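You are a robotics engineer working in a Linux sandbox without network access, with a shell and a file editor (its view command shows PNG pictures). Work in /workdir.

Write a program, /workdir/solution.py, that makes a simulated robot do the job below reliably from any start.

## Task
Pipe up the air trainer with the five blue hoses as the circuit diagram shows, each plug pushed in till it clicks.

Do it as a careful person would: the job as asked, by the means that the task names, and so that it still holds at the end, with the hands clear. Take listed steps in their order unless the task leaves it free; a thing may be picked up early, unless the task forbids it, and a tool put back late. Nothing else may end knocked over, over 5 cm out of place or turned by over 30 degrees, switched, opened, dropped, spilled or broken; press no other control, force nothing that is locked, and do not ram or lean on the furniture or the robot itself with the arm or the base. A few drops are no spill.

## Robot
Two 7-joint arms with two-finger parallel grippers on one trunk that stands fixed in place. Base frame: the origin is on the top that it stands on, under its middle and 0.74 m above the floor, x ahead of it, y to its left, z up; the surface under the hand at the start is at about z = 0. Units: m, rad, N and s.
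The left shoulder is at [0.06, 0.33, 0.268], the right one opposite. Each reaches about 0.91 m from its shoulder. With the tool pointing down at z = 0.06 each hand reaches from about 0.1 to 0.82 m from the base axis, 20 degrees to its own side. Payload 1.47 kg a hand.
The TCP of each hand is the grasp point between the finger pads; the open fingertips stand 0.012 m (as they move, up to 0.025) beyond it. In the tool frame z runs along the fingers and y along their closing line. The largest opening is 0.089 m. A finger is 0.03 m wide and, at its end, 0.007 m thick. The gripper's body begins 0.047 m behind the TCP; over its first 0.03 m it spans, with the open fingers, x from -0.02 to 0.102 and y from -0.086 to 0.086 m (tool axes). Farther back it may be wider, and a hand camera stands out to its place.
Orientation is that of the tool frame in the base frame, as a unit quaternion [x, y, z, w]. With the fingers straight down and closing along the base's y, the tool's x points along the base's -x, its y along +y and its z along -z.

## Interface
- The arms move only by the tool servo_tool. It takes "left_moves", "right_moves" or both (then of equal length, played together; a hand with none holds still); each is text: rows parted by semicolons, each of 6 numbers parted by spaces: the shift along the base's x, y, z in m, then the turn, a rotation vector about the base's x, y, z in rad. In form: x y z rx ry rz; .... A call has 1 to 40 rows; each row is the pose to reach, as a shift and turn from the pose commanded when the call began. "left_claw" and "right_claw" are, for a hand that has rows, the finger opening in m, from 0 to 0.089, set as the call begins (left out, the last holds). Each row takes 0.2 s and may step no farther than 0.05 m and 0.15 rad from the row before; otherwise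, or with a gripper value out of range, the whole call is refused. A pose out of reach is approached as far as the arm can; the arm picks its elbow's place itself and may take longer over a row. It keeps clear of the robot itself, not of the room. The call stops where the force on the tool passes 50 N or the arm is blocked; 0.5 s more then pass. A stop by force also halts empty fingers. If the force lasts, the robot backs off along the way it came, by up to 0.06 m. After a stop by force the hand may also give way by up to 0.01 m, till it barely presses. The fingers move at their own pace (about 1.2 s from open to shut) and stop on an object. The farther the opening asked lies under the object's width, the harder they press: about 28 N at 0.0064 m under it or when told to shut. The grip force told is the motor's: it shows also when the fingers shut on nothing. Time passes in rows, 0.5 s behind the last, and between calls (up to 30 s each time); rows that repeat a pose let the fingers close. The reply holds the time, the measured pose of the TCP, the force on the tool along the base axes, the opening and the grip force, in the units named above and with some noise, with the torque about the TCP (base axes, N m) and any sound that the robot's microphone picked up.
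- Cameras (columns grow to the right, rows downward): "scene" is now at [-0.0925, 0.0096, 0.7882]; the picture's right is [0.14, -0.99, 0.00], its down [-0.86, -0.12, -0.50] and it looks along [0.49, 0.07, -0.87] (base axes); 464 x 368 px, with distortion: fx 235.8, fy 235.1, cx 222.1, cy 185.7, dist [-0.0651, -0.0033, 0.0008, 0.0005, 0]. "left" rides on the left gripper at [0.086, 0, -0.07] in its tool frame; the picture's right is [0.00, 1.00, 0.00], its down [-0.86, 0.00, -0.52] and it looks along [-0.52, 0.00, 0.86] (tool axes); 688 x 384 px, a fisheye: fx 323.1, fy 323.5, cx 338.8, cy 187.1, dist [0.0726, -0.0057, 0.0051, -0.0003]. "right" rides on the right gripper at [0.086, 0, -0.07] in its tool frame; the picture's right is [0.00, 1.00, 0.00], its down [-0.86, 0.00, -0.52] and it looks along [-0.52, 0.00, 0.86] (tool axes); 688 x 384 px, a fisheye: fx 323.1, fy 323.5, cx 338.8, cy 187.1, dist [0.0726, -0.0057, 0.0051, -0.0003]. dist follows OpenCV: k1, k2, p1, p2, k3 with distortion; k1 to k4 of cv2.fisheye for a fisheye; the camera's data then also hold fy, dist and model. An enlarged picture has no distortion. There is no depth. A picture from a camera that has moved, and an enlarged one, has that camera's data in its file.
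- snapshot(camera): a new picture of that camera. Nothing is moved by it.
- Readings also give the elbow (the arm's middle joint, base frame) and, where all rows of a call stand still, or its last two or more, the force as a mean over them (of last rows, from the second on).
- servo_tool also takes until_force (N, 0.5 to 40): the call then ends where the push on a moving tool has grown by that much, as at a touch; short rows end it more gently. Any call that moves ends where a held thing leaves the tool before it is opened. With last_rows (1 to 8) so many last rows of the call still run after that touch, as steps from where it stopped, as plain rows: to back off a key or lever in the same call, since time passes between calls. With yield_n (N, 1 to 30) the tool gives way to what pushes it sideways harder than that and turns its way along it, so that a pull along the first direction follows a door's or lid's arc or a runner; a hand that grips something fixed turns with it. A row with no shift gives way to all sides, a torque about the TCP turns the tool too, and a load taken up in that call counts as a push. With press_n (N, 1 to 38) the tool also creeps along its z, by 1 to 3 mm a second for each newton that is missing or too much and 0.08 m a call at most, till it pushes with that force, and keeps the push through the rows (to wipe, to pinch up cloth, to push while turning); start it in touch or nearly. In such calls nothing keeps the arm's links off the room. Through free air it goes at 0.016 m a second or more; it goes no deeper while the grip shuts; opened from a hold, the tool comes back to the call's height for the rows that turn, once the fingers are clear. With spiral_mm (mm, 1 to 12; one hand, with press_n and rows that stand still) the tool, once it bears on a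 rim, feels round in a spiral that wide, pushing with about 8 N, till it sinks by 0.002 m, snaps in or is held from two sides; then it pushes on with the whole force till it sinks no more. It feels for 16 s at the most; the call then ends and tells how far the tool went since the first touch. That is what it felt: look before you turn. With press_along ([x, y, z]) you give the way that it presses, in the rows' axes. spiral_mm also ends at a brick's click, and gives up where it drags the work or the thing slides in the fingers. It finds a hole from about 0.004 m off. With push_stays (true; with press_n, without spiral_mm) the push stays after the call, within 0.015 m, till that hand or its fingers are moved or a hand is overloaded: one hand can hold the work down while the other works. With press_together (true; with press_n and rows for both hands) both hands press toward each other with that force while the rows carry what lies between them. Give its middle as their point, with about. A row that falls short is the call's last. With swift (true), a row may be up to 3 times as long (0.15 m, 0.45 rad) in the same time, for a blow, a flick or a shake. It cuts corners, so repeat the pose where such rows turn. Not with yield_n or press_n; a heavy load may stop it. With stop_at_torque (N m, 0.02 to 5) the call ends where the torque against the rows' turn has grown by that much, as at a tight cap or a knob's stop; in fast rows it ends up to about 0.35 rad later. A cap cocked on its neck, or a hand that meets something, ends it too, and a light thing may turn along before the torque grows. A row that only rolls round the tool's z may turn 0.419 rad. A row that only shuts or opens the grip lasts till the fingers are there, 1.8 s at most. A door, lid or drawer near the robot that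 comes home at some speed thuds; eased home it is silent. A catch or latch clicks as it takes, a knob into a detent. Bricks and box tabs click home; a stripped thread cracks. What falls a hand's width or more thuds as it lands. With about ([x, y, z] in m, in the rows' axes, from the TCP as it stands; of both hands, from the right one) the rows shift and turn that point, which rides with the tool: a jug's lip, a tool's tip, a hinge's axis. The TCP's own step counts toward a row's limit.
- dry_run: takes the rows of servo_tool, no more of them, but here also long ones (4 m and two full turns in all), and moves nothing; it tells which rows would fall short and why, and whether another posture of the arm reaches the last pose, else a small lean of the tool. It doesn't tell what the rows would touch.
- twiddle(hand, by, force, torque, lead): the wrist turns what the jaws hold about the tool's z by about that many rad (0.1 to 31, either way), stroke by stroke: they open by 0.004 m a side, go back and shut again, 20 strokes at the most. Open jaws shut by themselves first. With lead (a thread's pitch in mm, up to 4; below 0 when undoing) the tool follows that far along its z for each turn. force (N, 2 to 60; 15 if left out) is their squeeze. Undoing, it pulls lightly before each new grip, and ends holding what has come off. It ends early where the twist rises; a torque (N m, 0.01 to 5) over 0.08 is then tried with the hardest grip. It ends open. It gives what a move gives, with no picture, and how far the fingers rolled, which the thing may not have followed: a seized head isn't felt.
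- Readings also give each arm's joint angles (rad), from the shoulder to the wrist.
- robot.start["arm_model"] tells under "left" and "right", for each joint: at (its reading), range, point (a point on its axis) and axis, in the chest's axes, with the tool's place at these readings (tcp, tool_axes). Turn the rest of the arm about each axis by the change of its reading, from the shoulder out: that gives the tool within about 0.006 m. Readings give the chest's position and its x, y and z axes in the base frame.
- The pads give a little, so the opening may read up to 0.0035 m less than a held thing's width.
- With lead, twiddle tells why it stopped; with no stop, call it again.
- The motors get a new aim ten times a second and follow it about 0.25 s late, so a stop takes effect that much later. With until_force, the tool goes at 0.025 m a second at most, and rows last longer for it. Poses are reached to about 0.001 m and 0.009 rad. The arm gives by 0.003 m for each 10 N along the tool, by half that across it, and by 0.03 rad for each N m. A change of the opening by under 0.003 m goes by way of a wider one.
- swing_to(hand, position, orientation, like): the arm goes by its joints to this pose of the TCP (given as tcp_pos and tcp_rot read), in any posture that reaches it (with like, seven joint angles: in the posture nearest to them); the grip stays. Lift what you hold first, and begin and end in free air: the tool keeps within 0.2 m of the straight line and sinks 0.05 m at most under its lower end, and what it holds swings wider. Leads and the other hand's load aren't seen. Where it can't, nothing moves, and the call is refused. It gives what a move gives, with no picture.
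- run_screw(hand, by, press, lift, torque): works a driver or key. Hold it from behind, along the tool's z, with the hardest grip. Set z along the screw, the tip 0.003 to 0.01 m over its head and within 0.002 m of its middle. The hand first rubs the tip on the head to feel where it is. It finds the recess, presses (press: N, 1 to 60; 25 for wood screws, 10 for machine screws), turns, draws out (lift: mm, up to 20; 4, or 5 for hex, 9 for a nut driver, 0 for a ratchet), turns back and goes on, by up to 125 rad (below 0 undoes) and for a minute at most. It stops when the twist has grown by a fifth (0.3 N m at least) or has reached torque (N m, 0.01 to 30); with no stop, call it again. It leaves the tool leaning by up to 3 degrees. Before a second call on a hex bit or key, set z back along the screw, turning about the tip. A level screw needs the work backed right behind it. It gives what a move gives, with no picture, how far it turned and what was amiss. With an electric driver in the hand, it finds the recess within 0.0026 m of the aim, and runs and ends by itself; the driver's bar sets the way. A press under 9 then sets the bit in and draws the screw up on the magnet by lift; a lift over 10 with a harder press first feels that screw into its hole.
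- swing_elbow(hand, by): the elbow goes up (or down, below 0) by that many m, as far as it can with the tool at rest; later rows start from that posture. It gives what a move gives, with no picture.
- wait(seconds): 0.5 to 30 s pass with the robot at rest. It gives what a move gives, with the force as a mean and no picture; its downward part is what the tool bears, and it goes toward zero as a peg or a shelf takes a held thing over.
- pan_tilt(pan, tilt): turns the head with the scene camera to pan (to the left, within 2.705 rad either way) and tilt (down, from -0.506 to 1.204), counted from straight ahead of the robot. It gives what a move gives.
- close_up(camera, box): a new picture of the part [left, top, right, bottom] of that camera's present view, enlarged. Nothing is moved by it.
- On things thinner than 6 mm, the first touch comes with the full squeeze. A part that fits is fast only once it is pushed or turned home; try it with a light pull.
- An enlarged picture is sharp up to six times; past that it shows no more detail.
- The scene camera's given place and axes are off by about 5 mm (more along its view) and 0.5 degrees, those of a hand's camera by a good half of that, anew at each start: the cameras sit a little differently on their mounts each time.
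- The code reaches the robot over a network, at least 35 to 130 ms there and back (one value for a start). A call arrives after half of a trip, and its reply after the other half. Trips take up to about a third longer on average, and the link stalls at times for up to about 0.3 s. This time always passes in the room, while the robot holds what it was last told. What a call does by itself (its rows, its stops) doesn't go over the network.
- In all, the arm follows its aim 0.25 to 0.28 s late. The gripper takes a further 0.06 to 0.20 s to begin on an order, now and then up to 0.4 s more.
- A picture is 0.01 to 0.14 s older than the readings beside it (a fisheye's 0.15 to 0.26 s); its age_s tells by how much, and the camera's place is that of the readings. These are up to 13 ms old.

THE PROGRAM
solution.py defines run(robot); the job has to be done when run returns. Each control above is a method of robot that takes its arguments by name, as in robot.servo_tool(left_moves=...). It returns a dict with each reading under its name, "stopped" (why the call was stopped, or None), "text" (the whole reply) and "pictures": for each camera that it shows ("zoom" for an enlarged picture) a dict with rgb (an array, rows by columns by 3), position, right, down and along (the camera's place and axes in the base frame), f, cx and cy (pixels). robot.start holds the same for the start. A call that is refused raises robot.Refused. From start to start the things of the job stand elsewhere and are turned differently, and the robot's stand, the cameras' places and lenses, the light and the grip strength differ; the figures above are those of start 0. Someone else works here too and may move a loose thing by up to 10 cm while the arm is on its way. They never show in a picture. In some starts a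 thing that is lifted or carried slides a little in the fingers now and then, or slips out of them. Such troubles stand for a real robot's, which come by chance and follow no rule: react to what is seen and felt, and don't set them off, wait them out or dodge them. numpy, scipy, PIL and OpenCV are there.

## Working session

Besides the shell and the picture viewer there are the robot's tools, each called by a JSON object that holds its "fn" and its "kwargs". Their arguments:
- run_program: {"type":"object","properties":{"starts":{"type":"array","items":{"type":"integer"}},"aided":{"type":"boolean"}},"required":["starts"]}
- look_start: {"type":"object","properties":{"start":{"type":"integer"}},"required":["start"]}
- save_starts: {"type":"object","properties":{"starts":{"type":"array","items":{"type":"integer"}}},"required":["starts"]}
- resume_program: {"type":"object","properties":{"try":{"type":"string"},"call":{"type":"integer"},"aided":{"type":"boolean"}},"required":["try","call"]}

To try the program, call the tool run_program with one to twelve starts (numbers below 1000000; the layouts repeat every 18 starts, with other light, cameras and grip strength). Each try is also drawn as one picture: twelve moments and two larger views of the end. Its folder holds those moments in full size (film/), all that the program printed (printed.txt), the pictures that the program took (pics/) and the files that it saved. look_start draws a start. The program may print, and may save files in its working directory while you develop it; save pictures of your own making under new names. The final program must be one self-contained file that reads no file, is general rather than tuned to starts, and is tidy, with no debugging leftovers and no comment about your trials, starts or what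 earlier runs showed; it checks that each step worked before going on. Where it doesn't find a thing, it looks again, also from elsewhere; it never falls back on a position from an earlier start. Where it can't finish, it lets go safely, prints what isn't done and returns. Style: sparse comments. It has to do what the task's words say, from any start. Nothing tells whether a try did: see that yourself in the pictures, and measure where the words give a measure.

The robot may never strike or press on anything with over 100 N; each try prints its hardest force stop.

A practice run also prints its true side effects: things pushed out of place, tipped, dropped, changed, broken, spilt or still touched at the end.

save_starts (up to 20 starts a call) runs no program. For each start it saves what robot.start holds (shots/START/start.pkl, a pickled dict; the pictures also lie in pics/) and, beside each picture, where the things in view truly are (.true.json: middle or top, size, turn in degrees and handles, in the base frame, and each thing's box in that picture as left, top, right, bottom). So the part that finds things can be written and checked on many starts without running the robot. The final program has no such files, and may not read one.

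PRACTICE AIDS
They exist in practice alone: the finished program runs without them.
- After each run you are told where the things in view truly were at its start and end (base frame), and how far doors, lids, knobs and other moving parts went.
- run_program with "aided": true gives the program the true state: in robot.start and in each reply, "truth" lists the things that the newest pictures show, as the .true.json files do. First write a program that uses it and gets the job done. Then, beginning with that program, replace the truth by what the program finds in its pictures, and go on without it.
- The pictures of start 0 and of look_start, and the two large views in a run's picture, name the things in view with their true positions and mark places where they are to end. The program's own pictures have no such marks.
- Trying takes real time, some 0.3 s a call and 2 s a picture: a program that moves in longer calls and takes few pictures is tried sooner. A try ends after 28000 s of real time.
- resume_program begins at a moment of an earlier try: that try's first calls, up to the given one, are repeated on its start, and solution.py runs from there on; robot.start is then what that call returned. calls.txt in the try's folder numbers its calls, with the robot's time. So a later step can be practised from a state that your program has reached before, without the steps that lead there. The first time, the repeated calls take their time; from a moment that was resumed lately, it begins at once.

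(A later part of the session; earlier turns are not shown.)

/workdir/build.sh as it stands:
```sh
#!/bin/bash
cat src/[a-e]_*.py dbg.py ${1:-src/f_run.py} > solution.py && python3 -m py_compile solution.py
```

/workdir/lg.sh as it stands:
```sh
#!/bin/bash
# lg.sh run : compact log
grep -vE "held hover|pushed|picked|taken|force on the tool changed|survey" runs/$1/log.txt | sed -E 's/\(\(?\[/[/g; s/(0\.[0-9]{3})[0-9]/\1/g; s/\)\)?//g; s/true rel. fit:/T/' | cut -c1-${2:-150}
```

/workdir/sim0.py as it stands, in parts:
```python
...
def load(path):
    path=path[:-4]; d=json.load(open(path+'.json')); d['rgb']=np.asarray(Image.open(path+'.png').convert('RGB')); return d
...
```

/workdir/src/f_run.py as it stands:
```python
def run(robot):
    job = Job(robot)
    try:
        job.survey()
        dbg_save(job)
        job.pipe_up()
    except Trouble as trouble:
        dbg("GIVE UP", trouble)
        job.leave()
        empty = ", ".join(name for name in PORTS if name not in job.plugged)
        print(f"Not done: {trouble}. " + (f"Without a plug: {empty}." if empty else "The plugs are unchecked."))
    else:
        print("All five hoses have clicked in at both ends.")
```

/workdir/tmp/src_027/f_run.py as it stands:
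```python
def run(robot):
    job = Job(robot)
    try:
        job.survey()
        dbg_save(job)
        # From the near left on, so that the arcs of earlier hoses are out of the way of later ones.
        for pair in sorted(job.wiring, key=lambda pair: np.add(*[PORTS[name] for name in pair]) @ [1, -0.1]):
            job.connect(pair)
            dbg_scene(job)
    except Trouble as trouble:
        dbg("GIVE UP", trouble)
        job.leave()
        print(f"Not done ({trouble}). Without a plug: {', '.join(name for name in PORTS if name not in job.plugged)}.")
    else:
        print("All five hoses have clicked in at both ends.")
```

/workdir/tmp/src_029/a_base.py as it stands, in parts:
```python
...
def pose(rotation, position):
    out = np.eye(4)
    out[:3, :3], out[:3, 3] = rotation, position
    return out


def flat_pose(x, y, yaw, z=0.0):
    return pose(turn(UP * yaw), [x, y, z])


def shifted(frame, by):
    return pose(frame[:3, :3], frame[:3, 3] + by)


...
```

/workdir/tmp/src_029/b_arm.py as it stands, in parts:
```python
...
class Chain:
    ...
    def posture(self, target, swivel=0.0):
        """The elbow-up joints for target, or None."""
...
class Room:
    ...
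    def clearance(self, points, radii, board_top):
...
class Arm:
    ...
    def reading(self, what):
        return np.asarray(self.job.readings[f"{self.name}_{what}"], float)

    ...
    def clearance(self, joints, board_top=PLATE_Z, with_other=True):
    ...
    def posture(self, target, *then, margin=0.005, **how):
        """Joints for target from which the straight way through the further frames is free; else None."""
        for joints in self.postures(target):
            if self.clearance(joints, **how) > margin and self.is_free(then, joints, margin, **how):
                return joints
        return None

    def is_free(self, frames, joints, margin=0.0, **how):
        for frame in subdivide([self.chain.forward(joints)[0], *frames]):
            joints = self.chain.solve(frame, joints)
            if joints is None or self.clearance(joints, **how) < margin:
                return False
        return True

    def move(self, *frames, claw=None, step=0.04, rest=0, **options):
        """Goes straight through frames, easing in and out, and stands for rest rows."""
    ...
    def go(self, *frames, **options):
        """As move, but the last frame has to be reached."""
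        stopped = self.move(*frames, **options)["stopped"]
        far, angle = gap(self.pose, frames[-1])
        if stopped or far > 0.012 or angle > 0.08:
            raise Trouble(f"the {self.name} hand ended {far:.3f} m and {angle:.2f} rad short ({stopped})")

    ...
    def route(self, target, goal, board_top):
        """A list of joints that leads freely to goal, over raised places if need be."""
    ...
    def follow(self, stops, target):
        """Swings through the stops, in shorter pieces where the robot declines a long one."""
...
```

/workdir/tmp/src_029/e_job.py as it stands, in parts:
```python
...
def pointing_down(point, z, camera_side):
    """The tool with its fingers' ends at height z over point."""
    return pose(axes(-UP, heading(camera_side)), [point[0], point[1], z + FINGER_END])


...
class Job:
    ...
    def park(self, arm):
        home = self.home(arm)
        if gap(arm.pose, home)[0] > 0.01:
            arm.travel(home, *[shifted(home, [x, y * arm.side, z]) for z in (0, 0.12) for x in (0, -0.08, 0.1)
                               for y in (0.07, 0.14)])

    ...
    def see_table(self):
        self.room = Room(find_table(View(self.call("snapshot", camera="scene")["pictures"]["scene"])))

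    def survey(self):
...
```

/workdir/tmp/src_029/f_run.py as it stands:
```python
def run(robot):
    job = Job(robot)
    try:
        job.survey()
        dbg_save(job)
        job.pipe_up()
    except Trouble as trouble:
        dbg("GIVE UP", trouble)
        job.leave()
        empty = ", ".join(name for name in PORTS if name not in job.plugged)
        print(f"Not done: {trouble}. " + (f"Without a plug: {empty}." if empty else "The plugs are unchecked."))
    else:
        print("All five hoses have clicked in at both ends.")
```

```bash
cd /workdir && ls runs/029_start45 | head -8; ls shots | xargs; for s in 45 46 37 41; do echo == $s; bash lg.sh 029_start$s 150 | grep -vE "scan|held|snap|approach|insert|pick |inspect" | sed -n '/INJECT/,$p' | head -$([ $s = 41 ] && echo 60 || echo 16); done; grep -A12 -m1 "INJECT" runs/029_start46/log.txt | cut -c1-200
```

```text
calls.txt
film
film.png
hand_0074_before.pkl
hand_0116_before.pkl
log.txt
pics
printed.txt
0 1 10 11 12 13 14 15 16 17 2 3 4 5 6 7 8 9
== 45
#128 INJECT second [0.192 0.128 0.158]
#131 TROUBLE injected
#140 loose end (
#143 loose end (0.198
#175 traced 69 [0.378 0.116 0.036] [-6.0087 22.1696 -9.3523], 69, 90.
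#178 loose end (0.022
#178 pinch Loose left [0.381 0.079 0.029] [-0.473 -0.221 -0.852] 4.5 0.073
#181 TROUBLE the left fingers missed the hose
#190 loose end (0.011
#222 traced 69 [0.378 0.107 0.028] [-0.863 17.9215 -14.8602], 50, 90.
#222 pinch Strand left [0.364 0.084 0.07] [0. 0. -1.] 0.337 0.062
#230 TROUBLE there is no room to lay the hose's loose end
#241 loose end (
#244 loose end (
#276 traced 69 [0.296 0.152 0.027] [23.0814 -9.7308 -3.7177], 81, 90.
#276 pinch Strand left [0.258 0.140 0.070] [0. 0. -1.] 0.663 0.073
== 46
#107 INJECT second [0.200 0.095 0.180]
#108     servo_tool 196.6 None (heard: thud
#110 TROUBLE injected
#119 loose end (0.330
#122 loose end (0.331
#154 traced 68 [0.152 0.187 0.009] [-15.9739 -32.833 -1.7574], 76, 90.
#157 loose end (0.038
#157 pinch Strand left [0.282 0.140 0.059] [-0.001 0.522 -0.852] 5.5402 0.218
#164 TROUBLE there is no room to lay the hose's loose end
#174 loose end (0.034
#174 pinch Loose left [0.150 0.205 0.028] [-0.235 0.178 -0.955] 2.9 0.062
#182 TROUBLE there is no room to lay the hose's loose end
#193 loose end (
#196 loose end (
#228 traced 68 [0.177 0.168 0.029] [7.3929 -22.9989 -6.01], 90, 90.
#228 pinch Strand left [0.183 0.174 0.076] [-0.194 0.222 -0.955] 1.7065 0.088
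== 37
#329 INJECT second [0.241 0.024 0.152]
#332 TROUBLE injected
#341 loose end (
#344 loose end (
#376 traced 69 [0.206 0.054 0.043] [-23.629 -9.1551 4.4154], 94, 90.
#376 pinch Strand left [0.19 0.135 0.070] [0. 0. -1.] 1.5469 0.121
#383 TROUBLE there is no room to lay the hose's loose end
#422 traced 68 [0.269 0.102 0.028] [-32.5071 -5.5473 1.5604], 66, 90.
#422 pinch Strand left [0.253 0.162 0.099] [-0.244 0.165 -0.955] 2.6666 0.115
#468 traced 69 [0.249 0.107 0.03] [-19.4013 -9.642 -3.9523], 73, 90.
#468 pinch Strand left [0.237 0.132 0.105] [-0.247 0.162 -0.955] 2.2244 0.097
#475 TROUBLE there is no room to lay the hose's loose end
#514 traced 39 [0.211 0.173 0.119] [6.1336 -19.2619 -52.3923], 1, 90.
#514 pinch Strand left [0.213 0.186 0.136] [0.074 0.286 -0.955] 3.5251 0.185
#520 TROUBLE there is no room to lay the hose's loose end
#559 traced 69 [0.287 0.091 0.027] [-12.2415 -19.045 -2.3352], 78, 90.
== 41
#109 INJECT first [0.264 -0.042 0.510]
#110     servo_tool 212.4 None (heard: thud, thud
#112 TROUBLE injected
#150 stray (69, [0.244 0.096 0.055], [0.233 0.040 0.026]
#150 pinch Strand left [0.122 0.022 0.049] [0. 0. -1.] 0.440 0.190
#159 lane [0.38 0.308 0.] 240. 0.09
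#175 pinch Loose right [0.289 -0.589 0.024] [0. 0. -1.] 0.2 0.171
#183 lane [0.47 -0.381 0.] 180. 0.09
#233 loose end (0.017
#257 refused swing_to it found no way there; nothing moved
#320 loose end (0.014
#347 INJECT second [0.267 -0.001 0.187]
#350 TROUBLE injected
#359 loose end (
#362 loose end (
#394 traced 69 [0.276 -0.034 0.043] [21.5978 5.9516 -13.0944], 60, 90.
#394 pinch Strand left [0.261 0.010 0.090] [0. 0. -1.] 1.1818 0.091
#402 lay beside left -0.7 0.179
#412 loose end (0.052, 0.360
#445 traced 69 [0.344 -0.141 0.035] [-2.3869 -16.0218 -18.5931], 39, 90.
#445 pinch Strand right [0.338 -0.121 0.070] [0. 0. -1.] 0.028 0.052
#454 lay beside right 1.1 0.219
#464 loose end (0.007, 0.154
#472 loose end (0.007, 0.154
#472 pinch Loose left [0.277 0.164 0.024] [0. 0. -1.] 1. 0.055
#481 lay beside left -0.7 0.22
#491 loose end (0.028, 0.309
#570 loose end (0.016
#639 INJECT first [0.243 -0.13 0.510]
#640     servo_tool 1409.1 None (heard: thud
#642 TROUBLE injected
#680 stray (65, [0.265 -0.197 0.032], [0.279 -0.147 0.050]
#680 pinch Strand right [0.369 -0.086 0.039] [0. 0. -1.] 1.1013 0.221
#688 lane [0.47 -0.411 0.] 210. 0.09
#704 pinch Loose left [0.504 0.527 0.024] [0. 0. -1.] 0.15 0.206
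#712 lane [0.44 0.428 0.] 210. 0.09
#762 loose end (0.007
#830 refused swing_to it found no way there; nothing moved
#832 refused swing_to it found no way there; nothing moved
#832 TROUBLE the left hand has no free way to [ 0.42 -0.24  0.53]
#833 lane [0.53 0.398 0.] 210. 0.09
#840     servo_tool 1908.5 stopped in row 5 (left hand: the arm was blocked (forearm on somethin (
#840 SNAG 0 [0.268 0.250 0.153] [-0.4 0.2 0.7] [0.02 0. 0.01]
#842     servo_tool 1912.7 stopped in row 2 (left hand: the arm was blocked (forearm on somethin (
#878 refused swing_to it found no way there; nothing moved
#894 loose end (
#897 loose end (
#930 traced 67 [0.447 -0.24 0.002] [-31.0748 -21.996 2.5006], 90, 90.
#933 loose end (
#936 loose end (
#936 pinch Strand right [0.427 -0.242 0.031] [0. 0. -1.] 0.442 0.062
#944 TROUBLE there is no room to lay the hose's loose end
#955 loose end (
#958 loose end (
#991 traced 68 [0.359 -0.161 -0.014] [-20.536 -28.1782 19.3876], 90, 90.
#994 loose end (0.026
#994 pinch Loose right [0.307 -0.284 0.028] [-0.293 -0.032 -0.955] 3.6 0.137
#1000 TROUBLE the right fingers missed the hose
#1009 loose end (0.022
#1009 pinch Loose right [0.353 -0.249 0.028] [0.094 0.280 -0.955] 3.3 0.099
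#107 INJECT second [0.2008 0.0955 0.1801]
#108     servo_tool 196.6 None (heard: thud)
#110 TROUBLE injected
#119 loose end (0.3303)
#122 loose end (0.3316)
#154 inspect 10  set()
#154 traced 68 [0.152 0.1878 0.0098] ([-15.9739 -32.833 -1.7574], 76, 90.)
#157 loose end (0.0382)
#157 pinch Strand left [0.2822 0.1407 0.0593] [-0.0011 0.5227 -0.8525] 5.5402 0.2188
#160     servo_tool 313.5 stopped in row 4 (left hand): the force on the tool changed by as much ()
#161     servo_tool 315.4 stopped in row 6 (left hand): the force on the tool changed by as much ()
#162 picked 0.0027 0.0046 [-0.8581 -0.7757 -3.7593]
#164 TROUBLE there is no room to lay the hose's loose end
```

```bash
cd /workdir && grep -hE "ELBOW" runs/029*/log.txt | cut -c1-220 | head -20; for s in 40 41; do echo == $s; grep -B5 -A3 -m2 "blocked" runs/029_start$s/log.txt | cut -c1-220; done; grep -l blocked runs/029*/log.txt
```

```text
#420 ELBOW left 0.0465 [-1.3482 -0.0966 1.0979 2.3125 0.1102 0.8825 -2.6418] [0.745 -0.094 -0.96 2.32 -0.099 0.887 -2.477] 0.1201
#426 ELBOW left 0.0745 [-0. -0.3194 -0. 1.1692 -0.0001 2.2917 -1.5709] [0.707 -0.12 -0.901 2.288 -0.136 0.946 -2.438] 0.117
#439 ELBOW left 0.1646 [-0. -0.7543 -0. 2.1698 -0.0001 1.726 -1.5709] [0.463 -0.229 -0.552 1.855 0.014 1.543 -2.155] 0.1152
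#468 ELBOW left 0.0392 [-0.1919 -0.1738 -0.0016 2.0465 -0.0276 1.2795 -2.456] [0.682 -0.126 -0.862 2.265 -0.141 0.969 -2.367] 0.1173
#481 ELBOW left 0.2006 [-0. -0.7543 -0. 2.1698 -0.0001 1.726 -1.5709] [0.649 -0.087 -0.792 1.758 0.052 1.539 -2.243] 0.1271
#51 ELBOW right 0.0788 [-2.9843 -0.7976 0.2721 0.9267 0.9304 2.903 1.3884] [-2.438 -0.67 0.515 1.044 0.649 2.616 1.826] 0.8392
#296 ELBOW left 0.0252 [-0.1199 -1.0707 0.3441 2.4281 0.5959 1.7829 -2.9843] [-0.026 -1.038 0.309 2.433 0.559 1.738 -2.929] 0.2759
#949 ELBOW left 0.025 [-0.1199 -1.0707 0.3441 2.4281 0.5959 1.7829 -2.9843] [-0.024 -1.044 0.309 2.435 0.557 1.737 -2.929] 0.2754
#983 ELBOW left 0.0251 [-0.1199 -1.0707 0.3441 2.4281 0.5959 1.7829 -2.9843] [-0.026 -1.038 0.311 2.431 0.557 1.742 -2.929] 0.276
== 40
#280 pinch Strand left [0.3322 0.0799 0.0398] [0. 0. -1.] 0.8876 0.2309
#283     servo_tool 594.4 stopped in row 4 (left hand): the force on the tool changed by as much ()
#284     servo_tool 596.2 stopped in row 6 (left hand): the force on the tool changed by as much ()
#285 picked 0.0034 0.0036 [0.2003 -0.79 -3.4]
#290 lane [0.35 0.2423 0.] 210. 0.09
#297     servo_tool 642.7 stopped in row 3 (left hand): the arm was blocked (forearm on somethin ()
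#297 SNAG 0 [0.1829 0.1494 0.0886] [-0.2 -0.5 0.1] [-0.01 -0.01 0.]
#305 scan left 426 (([0.3046 0.4573], -177, 69, 0), ([0.2638 0.3791], -160, 70, 0), ([0.275 0.3452], -161, 70, 0), ([0.3086 0.4202], -178, 69, 0))
#309 scan right 129 (([0.5349 -0.3955], 74, 69, 0), ([0.5 -0.3862], 75, 69, 0))
--
#399 insert button valve A True [-0.0004 0.0001 0.0069] [-0.3 0.2 0.6]
#408 scan right 0 ()
#412 scan left 439 (([0.3047 0.4562], -177, 69, 0), ([0.2632 0.3783], -160, 70, 0), ([0.2742 0.3445], -162, 70, 0), ([0.3081 0.42], -179, 69, 0))
#412 pinch Loose left [0.4736 0.4306 0.0248] [0. 0. -1.] 0.2 0.1718
#417 picked 0.0033 0.0027 [-2.301 -1.824 -0.3]
#420     swing_to 913.2 stopped (left hand): the arm was blocked (forearm on something outside ()
#420 ELBOW left 0.0465 [-1.3482 -0.0966 1.0979 2.3125 0.1102 0.8825 -2.6418] [0.745 -0.094 -0.96 2.32 -0.099 0.887 -2.477] 0.1201
#420 TROUBLE the left arm was stopped (stopped (left hand): the arm was blocked (forearm on something outside); the commanded pose is now the measured one)
#421     servo_tool 914.8 stopped in row 6 (left hand): the arm was blocked (forearm on somethin ()
== 41
#830 refused swing_to it found no way there; nothing moved
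#832 refused swing_to it found no way there; nothing moved
#832 TROUBLE the left hand has no free way to [ 0.42 -0.24  0.53]
#833 lane [0.53 0.3987 0.] 210. 0.09
#838     servo_tool 1901.2 stopped in row 4 (left hand): the force on the tool changed by as much ()
#840     servo_tool 1908.5 stopped in row 5 (left hand): the arm was blocked (forearm on somethin ()
#840 SNAG 0 [0.2687 0.2502 0.1534] [-0.4 0.2 0.7] [0.02 0. 0.01]
#842     servo_tool 1912.7 stopped in row 2 (left hand): the arm was blocked (forearm on somethin ()
#850 scan right 0 ()
#854 scan left 145 (([0.5434 0.3697], 27, 65, 0), ([0.3422 0.2425], 153, 6, 1))
#858 pick left [0.5434 0.3697] (([0.5454 0.3697], 28.2646, False))
runs/029_start40/log.txt
runs/029_start41/log.txt
```

```bash
cd /workdir && sed -i 's/s=th.stray(d\[.board.\])/s=th.stray(d["board"],[ports[k] for k in d["plugged"]])/' t14.py && ls runs/029_start47/views* | head -3; python3 t14.py runs/029_start47/views_0274.pkl
```

```text
runs/029_start47/views_0274.pkl
runs/029_start47/views_0308.pkl
runs/029_start47/views_0342.pkl
start47 0274.pkl 10 set() 68 ANCHOR main valve X 43 57 stray None 8 35
```

View /workdir/tmp/a.png

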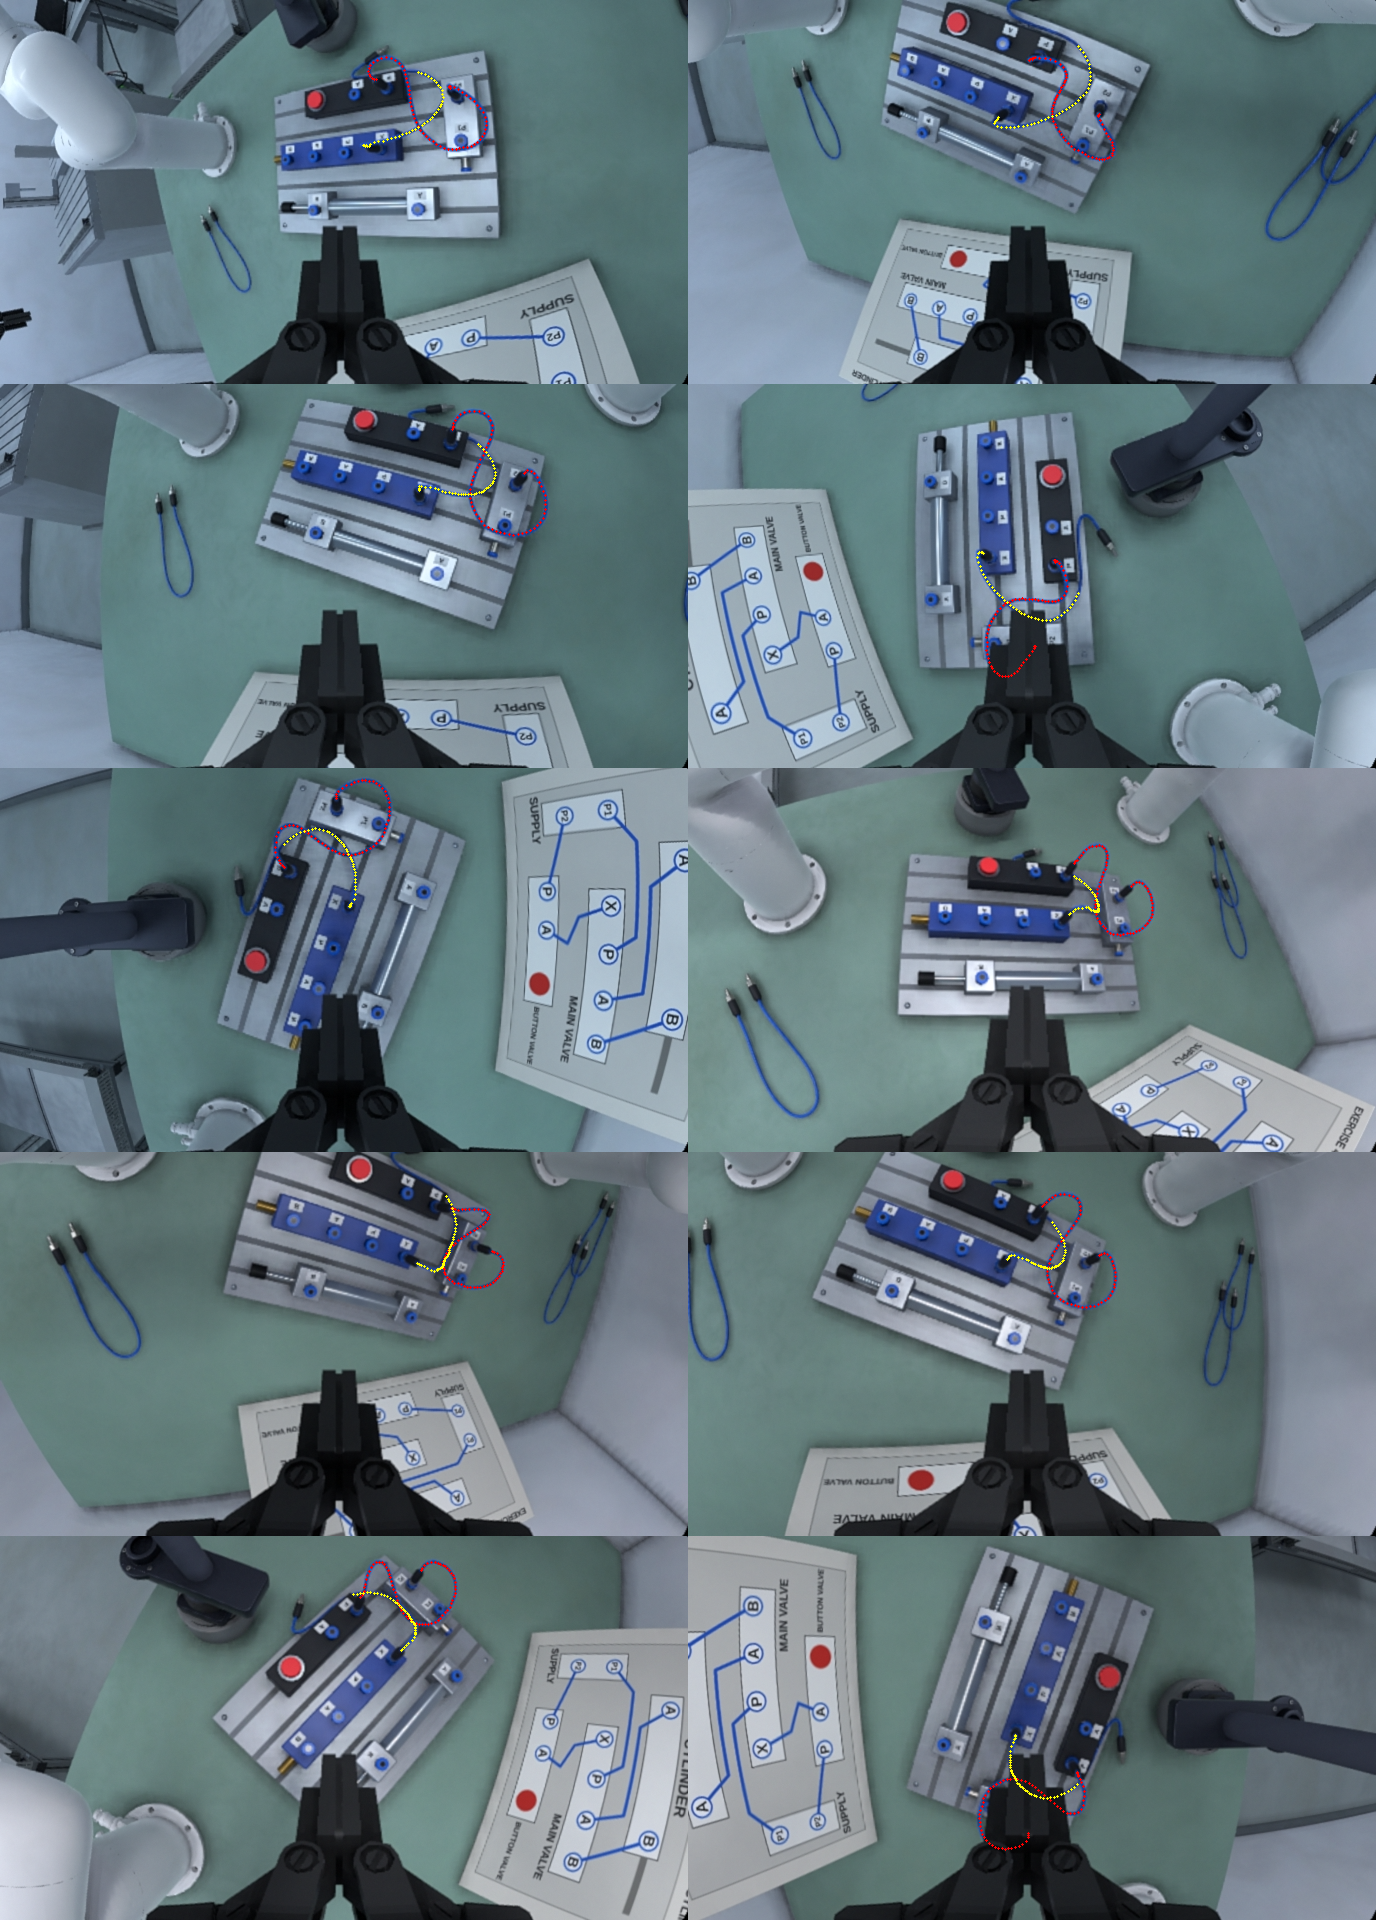

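View /workdir/runs/029_start40/film.png

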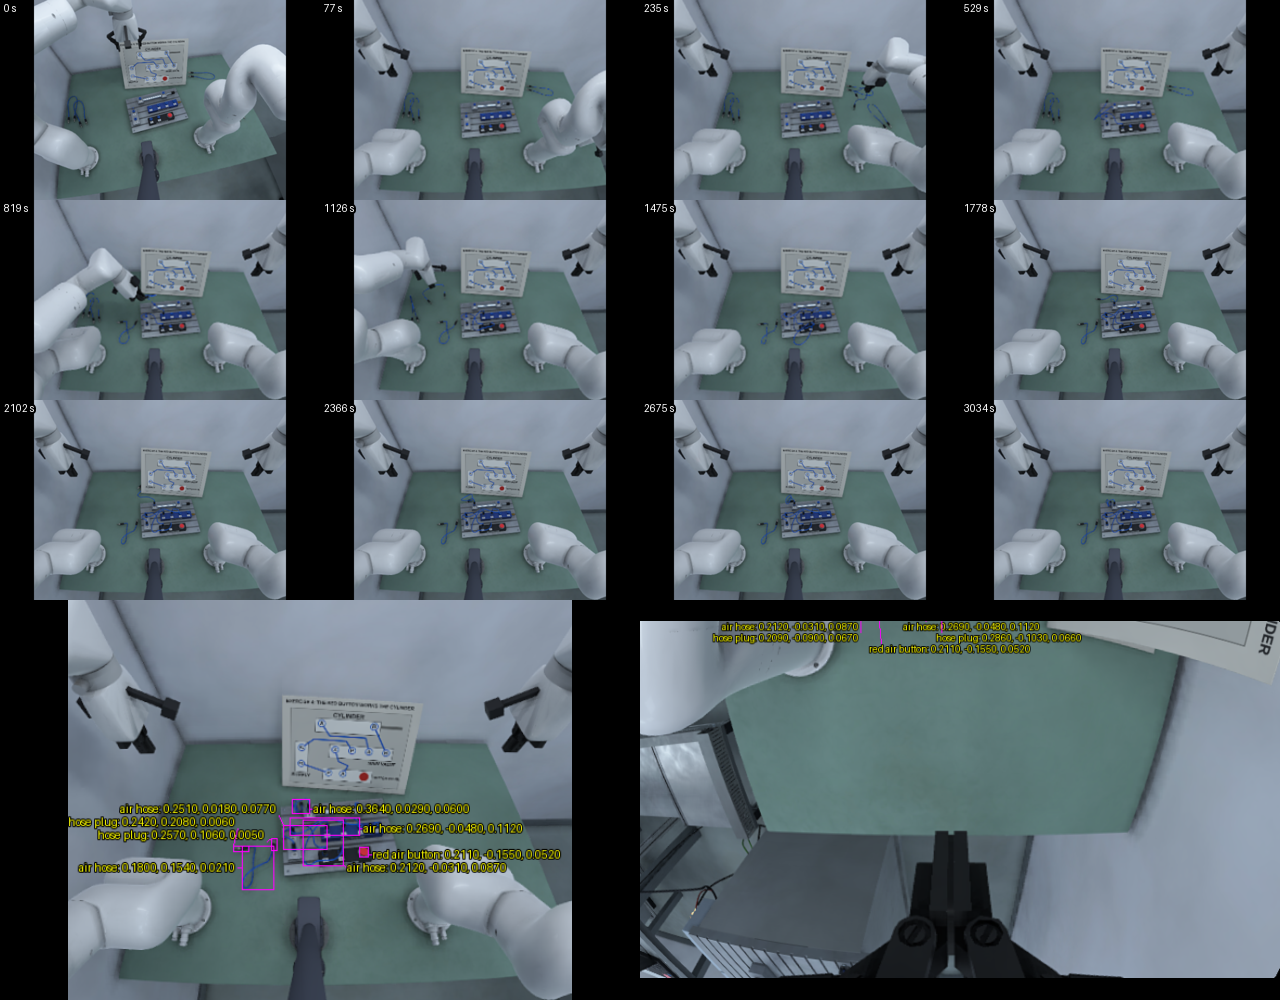

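```bash
cd /workdir && sed -n '412,428p' runs/029_start40/calls.txt | cut -c1-330; echo; sed -n '293,299p' runs/029_start40/calls.txt | cut -c1-330; python3 -c "
import pickle,glob
for f in sorted(glob.glob('runs/029*/survey.pkl')):
    d=pickle.load(open(f,'rb')); print(f[5:16],[round(x,3) for x in d['table']], d['board'][:2,3].round(3))"; sed -n '/#420/,/#500/p' runs/029_start40/log.txt | cut -c1-200
```

```text
412 883.9 s snapshot
413 895.0 s swing_to
414 895.9 s servo_tool
415 900.0 s servo_tool
416 902.0 s servo_tool
417 903.1 s servo_tool
418 906.7 s servo_tool
419 911.7 s servo_tool
420 913.2 s swing_to
421 914.8 s servo_tool
422 922.6 s servo_tool
423 924.0 s servo_tool
424 929.3 s servo_tool
425 930.4 s servo_tool
426 931.4 s swing_to
427 932.8 s servo_tool
428 933.8 s servo_tool

293 630.5 s servo_tool
294 634.8 s servo_tool
295 637.1 s servo_tool
296 638.5 s servo_tool
297 642.7 s servo_tool
298 643.5 s servo_tool
299 646.9 s servo_tool
029_start36 [np.float64(-0.062), np.float64(0.73), np.float64(-0.512), np.float64(0.668)] [0.329 0.129]
029_start37 [np.float64(-0.114), np.float64(0.682), np.float64(-0.616), np.float64(0.576)] [0.222 0.01 ]
029_start38 [np.float64(-0.066), np.float64(0.746), np.float64(-0.6), np.float64(0.6)] [0.316 0.005]
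029_start39 [np.float64(-0.058), np.float64(0.75), np.float64(-0.576), np.float64(0.624)] [ 0.302 -0.006]
029_start40 [np.float64(-0.11), np.float64(0.69), np.float64(-0.716), np.float64(0.48)] [ 0.284 -0.088]
029_start41 [np.float64(-0.122), np.float64(0.682), np.float64(-0.616), np.float64(0.58)] [ 0.249 -0.051]
029_start42 [np.float64(-0.064), np.float64(0.734), np.float64(-0.66), np.float64(0.536)] [ 0.285 -0.052]
029_start43 [np.float64(-0.142), np.float64(0.634), np.float64(-0.616), np.float64(0.584)] [0.207 0.008]
029_start44 [np.float64(-0.178), np.float64(0.63), np.float64(-0.616), np.float64(0.584)] [0.218 0.036]
029_start45 [np.float64(-0.114), np.float64(0.686), np.float64(-0.576), np.float64(0.616)] [0.238 0.049]
029_start46 [np.float64(-0.058), np.float64(0.742), np.float64(-0.568), np.float64(0.624)] [0.309 0.051]
029_start47 [np.float64(-0.118), np.float64(0.69), np.float64(-0.616), np.float64(0.588)] [ 0.228 -0.019]
#420     swing_to 913.2 stopped (left hand): the arm was blocked (forearm on something outside ()
#420 ELBOW left 0.0465 [-1.3482 -0.0966 1.0979 2.3125 0.1102 0.8825 -2.6418] [0.745 -0.094 -0.96 2.32 -0.099 0.887 -2.477] 0.1201
#420 TROUBLE the left arm was stopped (stopped (left hand): the arm was blocked (forearm on something outside); the commanded pose is now the measured one)
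#421     servo_tool 914.8 stopped in row 6 (left hand): the arm was blocked (forearm on somethin ()
#425     servo_tool 930.4 stopped in row 2 (left hand): the arm was blocked (forearm on somethin ()
#426     swing_to 931.4 stopped (left hand): the arm was blocked (forearm on something outside ()
#426 ELBOW left 0.0745 [-0. -0.3194 -0. 1.1692 -0.0001 2.2917 -1.5709] [0.707 -0.12 -0.901 2.288 -0.136 0.946 -2.438] 0.117
#426 TROUBLE the left arm was stopped (stopped (left hand): the arm was blocked (forearm on something outside); the commanded pose is now the measured one)
#428     servo_tool 933.8 stopped in row 1 (left hand): the arm was blocked (forearm on somethin ()
#428 SNAG 0 [0.4717 0.4215 0.1724] [0.1 0.5 1.1] [-0.01 -0.01 -0.01]
#430     servo_tool 935.9 stopped in row 1 (left hand): the arm was blocked (forearm on somethin ()
#431     servo_tool 936.8 stopped in row 1 (left hand): the arm was blocked (forearm on somethin ()
#431 SNAG 3.1416 [0.4661 0.4168 0.1652] [0.6 -0.4 0.] [0.03 0.04 0.02]
#433     servo_tool 940. stopped in row 2 (left hand): the arm was blocked; the commanded pose  ()
#434     servo_tool 941.5 stopped in row 2 (left hand): the arm was blocked (forearm on somethin ()
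#434 SNAG 1.5708 [0.4951 0.4373 0.1751] [-1. 0.8 -0.6] [0.03 -0.02 0.01]
#439     swing_to 955.2 stopped (left hand): the arm was blocked (forearm on something outside ()
#439 ELBOW left 0.1646 [-0. -0.7543 -0. 2.1698 -0.0001 1.726 -1.5709] [0.463 -0.229 -0.552 1.855 0.014 1.543 -2.155] 0.1152
#439 TROUBLE the left arm was stopped (stopped (left hand): the arm was blocked (forearm on something outside); the commanded pose is now the measured one)
#440     servo_tool 955.8 stopped in row 1 (left hand): the arm was blocked (forearm on somethin ()
#441     servo_tool 956.7 stopped in row 1 (left hand): the arm was blocked (forearm on somethin ()
#441 SNAG 0 [0.4622 0.3691 0.3618] [-0.4 0.4 0.7] [-0.01 0.01 -0.01]
#443     servo_tool 959.8 stopped in row 1 (left hand): the arm was blocked (forearm on somethin ()
#451 scan right 0 ()
#455 scan left 405 (([0.3236 0.459], -167, 79, 0), ([0.2638 0.3874], -165, 36, 0), ([0.2705 0.3549], -153, 37, 0), ([0.3085 0.4134], 174, 26, 1))
#455 pinch Loose left [0.479 0.4255 0.0248] [0. 0. -1.] 1.15 0.2065
#460 picked 0.0033 0.0012 [0.2965 0.5763 -1.]
#462     servo_tool 1012.9 stopped in row 27 (left hand): the arm was blocked (forearm on somethi ()
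#462 TROUBLE the left hand ended 0.036 m and 0.01 rad short (stopped in row 27 (left hand): the arm was blocked (forearm on something outside); the commanded pose 
#463     servo_tool 1014.1 stopped in row 4 (left hand): the arm was blocked (forearm on somethin ()
#467     servo_tool 1029.9 stopped in row 2 (left hand): the arm was blocked (forearm on somethin ()
#468     swing_to 1030.9 stopped (left hand): the arm was blocked (forearm on something outside ()
#468 ELBOW left 0.0392 [-0.1919 -0.1738 -0.0016 2.0465 -0.0276 1.2795 -2.456] [0.682 -0.126 -0.862 2.265 -0.141 0.969 -2.367] 0.1173
#468 TROUBLE the left arm was stopped (stopped (left hand): the arm was blocked (forearm on something outside); the commanded pose is now the measured one)
#470     servo_tool 1033.3 stopped in row 1 (left hand): the arm was blocked (forearm on somethin ()
#470 SNAG 0 [0.4736 0.4165 0.1728] [0. 0.6 -0.1] [0.02 0. 0.01]
#472     servo_tool 1035.2 stopped in row 1 (left hand): the arm was blocked (forearm on somethin ()
#473     servo_tool 1036.1 stopped in row 1 (left hand): the arm was blocked (forearm on somethin ()
#473 SNAG 3.1416 [0.4675 0.4109 0.1646] [1.3 0.1 -0.7] [0.03 -0.01 0.02]
#475     servo_tool 1039.9 stopped in row 2 (left hand): the arm was blocked (forearm on somethin ()
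#476     servo_tool 1041.5 stopped in row 2 (left hand): the arm was blocked; the commanded pose  ()
#476 SNAG 1.5708 [0.5046 0.4458 0.1759] [0.1 -0.5 0.2] [0.02 0.02 -0.02]
#481     swing_to 1054.6 stopped (left hand): the arm was blocked; the commanded pose is now th ()
#481 ELBOW left 0.2006 [-0. -0.7543 -0. 2.1698 -0.0001 1.726 -1.5709] [0.649 -0.087 -0.792 1.758 0.052 1.539 -2.243] 0.1271
#481 TROUBLE the left arm was stopped (stopped (left hand): the arm was blocked; the commanded pose is now the measured one)
#491 scan right 0 ()
#495 scan left 420 (([0.2657 0.3876], -165, 82, 0), ([0.2706 0.3544], -152, 37, 0), ([0.3222 0.4856], 158, 70, 1), ([0.3642 0.3992], 129, 70, 1))
#495 pinch Loose left [0.4949 0.4206 0.0248] [0. 0. -1.] 0. 0.1916
#500 picked 0.0033 0.0031 [-2.9059 -0.1494 -0.8]
```

```bash
cd /workdir && cat > exp8.py <<'EOF'


def run(robot):
    job = Job(robot)
    for arm in job.arms.values():
        arm.go(shifted(arm.pose, [0, 0, 0.40 - arm.pose[2, 3]]), claw=0.0)
    job.see_table()
    for arm in job.arms.values(): job.park(arm)
    room = job.room
    mid = (room.left + room.right) / 2
    room.board, room.card = flat_pose(room.far - 0.41, mid, 0), flat_pose(room.far - 0.23, mid, 0)
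    room.left -= 0.03
    rng = np.random.default_rng(int(abs(robot.start["left_tcp_pos"][0]) * 1e4))
    data = []
    for arm in job.arms.values():
        job.park(arm.other)
        n = 0
        while n < (30 if arm.side > 0 else 12):
            def rnd(): return np.array([rng.uniform(0.2, 0.6), arm.side * rng.uniform(0.05, 0.5), 0])
            side = rng.uniform(-np.pi, np.pi)
            a = pointing_down(rnd(), rng.uniform(0.08, 0.42), side)
            b = pointing_down(a[:3, 3] if rng.random() < 0.5 else rnd(), rng.uniform(0.08, 0.42), side)
            q = arm.chain.posture(a, rng.choice([0, 0, 0.6, -0.6, 1.1, -1.1, 1.4, -1.4]))
            if q is None or q[1] < -1.2 or q[3] > 3 or arm.clearance(q, 0.12) < 0.03 or not arm.is_free([b], q, 0.03, board_top=0.12): continue
            stops = arm.route(a, q, 0.14)
            if not stops or not arm.follow(stops, a): continue
            n += 1
            for to, step, rest in ((b, rng.choice([0.04, 0.01]), 0), (b, 0.04, 15)):
                q0, p0 = arm.joints, arm.pose
                stopped = arm.move(to, step=step, rest=rest)["stopped"]
                data.append((arm.name, q0, p0, to, step, rest, arm.joints, arm.reading("elbow"), stopped))
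    pickle.dump((data, robot.start["arm_model"], robot.start["chest axes"], robot.start["chest position"]), open("drift.pkl", "wb"))
EOF
./build.sh exp8.py
```

```text
(no output)
```

{"fn": "run_program", "kwargs": {"starts": [36], "aided": true}}

```text
start 36: the program ran to its end; ended at 444 s after 137 calls; force stops 0; side effects: none; picture: runs/030_start36/film.png
truly, at the start (base frame, m): air hose middle [0.314, 0.615, 0.003]; hose plug middle [0.211, 0.602, 0.006], turned 87.0 degrees; hose plug middle [0.213, 0.638, 0.006], turned -93.0 degrees; air hose middle [0.413, 0.539, 0.003]; hose plug middle [0.309, 0.538, 0.006], turned 81.0 degrees; hose plug middle [0.314, 0.573, 0.006], turned -99.0 degrees; air hose middle [0.345, -0.418, 0.003]; hose plug middle [0.238, -0.42, 0.006], turned 68.0 degrees; hose plug middle [0.252, -0.387, 0.006], turned -112.0 degrees; air hose middle [0.504, -0.419, 0.003]; hose plug middle [0.419, -0.479, 0.006], turned 115.0 degrees; hose plug middle [0.404, -0.446, 0.006], turned -67.0 degrees; air hose middle [0.582, -0.277, 0.003]; hose plug middle [0.602, -0.175, 0.006], turned -21.0 degrees; hose plug middle [0.635, -0.188, 0.006], turned 159.0 degrees; circuit diagram middle [0.6, 0.107, 0.133], turned -88.0 degrees
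truly, at the end (base frame, m): air hose middle [0.314, 0.615, 0.003]; hose plug middle [0.211, 0.602, 0.006], turned 87.0 degrees; hose plug middle [0.213, 0.638, 0.006], turned -93.0 degrees; air hose middle [0.413, 0.539, 0.003]; hose plug middle [0.309, 0.538, 0.006], turned 81.0 degrees; hose plug middle [0.314, 0.573, 0.006], turned -99.0 degrees; air hose middle [0.345, -0.418, 0.003]; hose plug middle [0.238, -0.42, 0.006], turned 68.0 degrees; hose plug middle [0.252, -0.387, 0.006], turned -112.0 degrees; air hose middle [0.504, -0.419, 0.003]; hose plug middle [0.419, -0.479, 0.006], turned 115.0 degrees; hose plug middle [0.404, -0.446, 0.006], turned -67.0 degrees; air hose middle [0.582, -0.277, 0.003]; hose plug middle [0.602, -0.175, 0.006], turned -21.0 degrees; hose plug middle [0.635, -0.188, 0.006], turned 159.0 degrees
truly, parts that move: red air button slides from 0 (shut) to 3 (open) mm: -0 at the start, -0 to -0 on the way, -0 at the end
```

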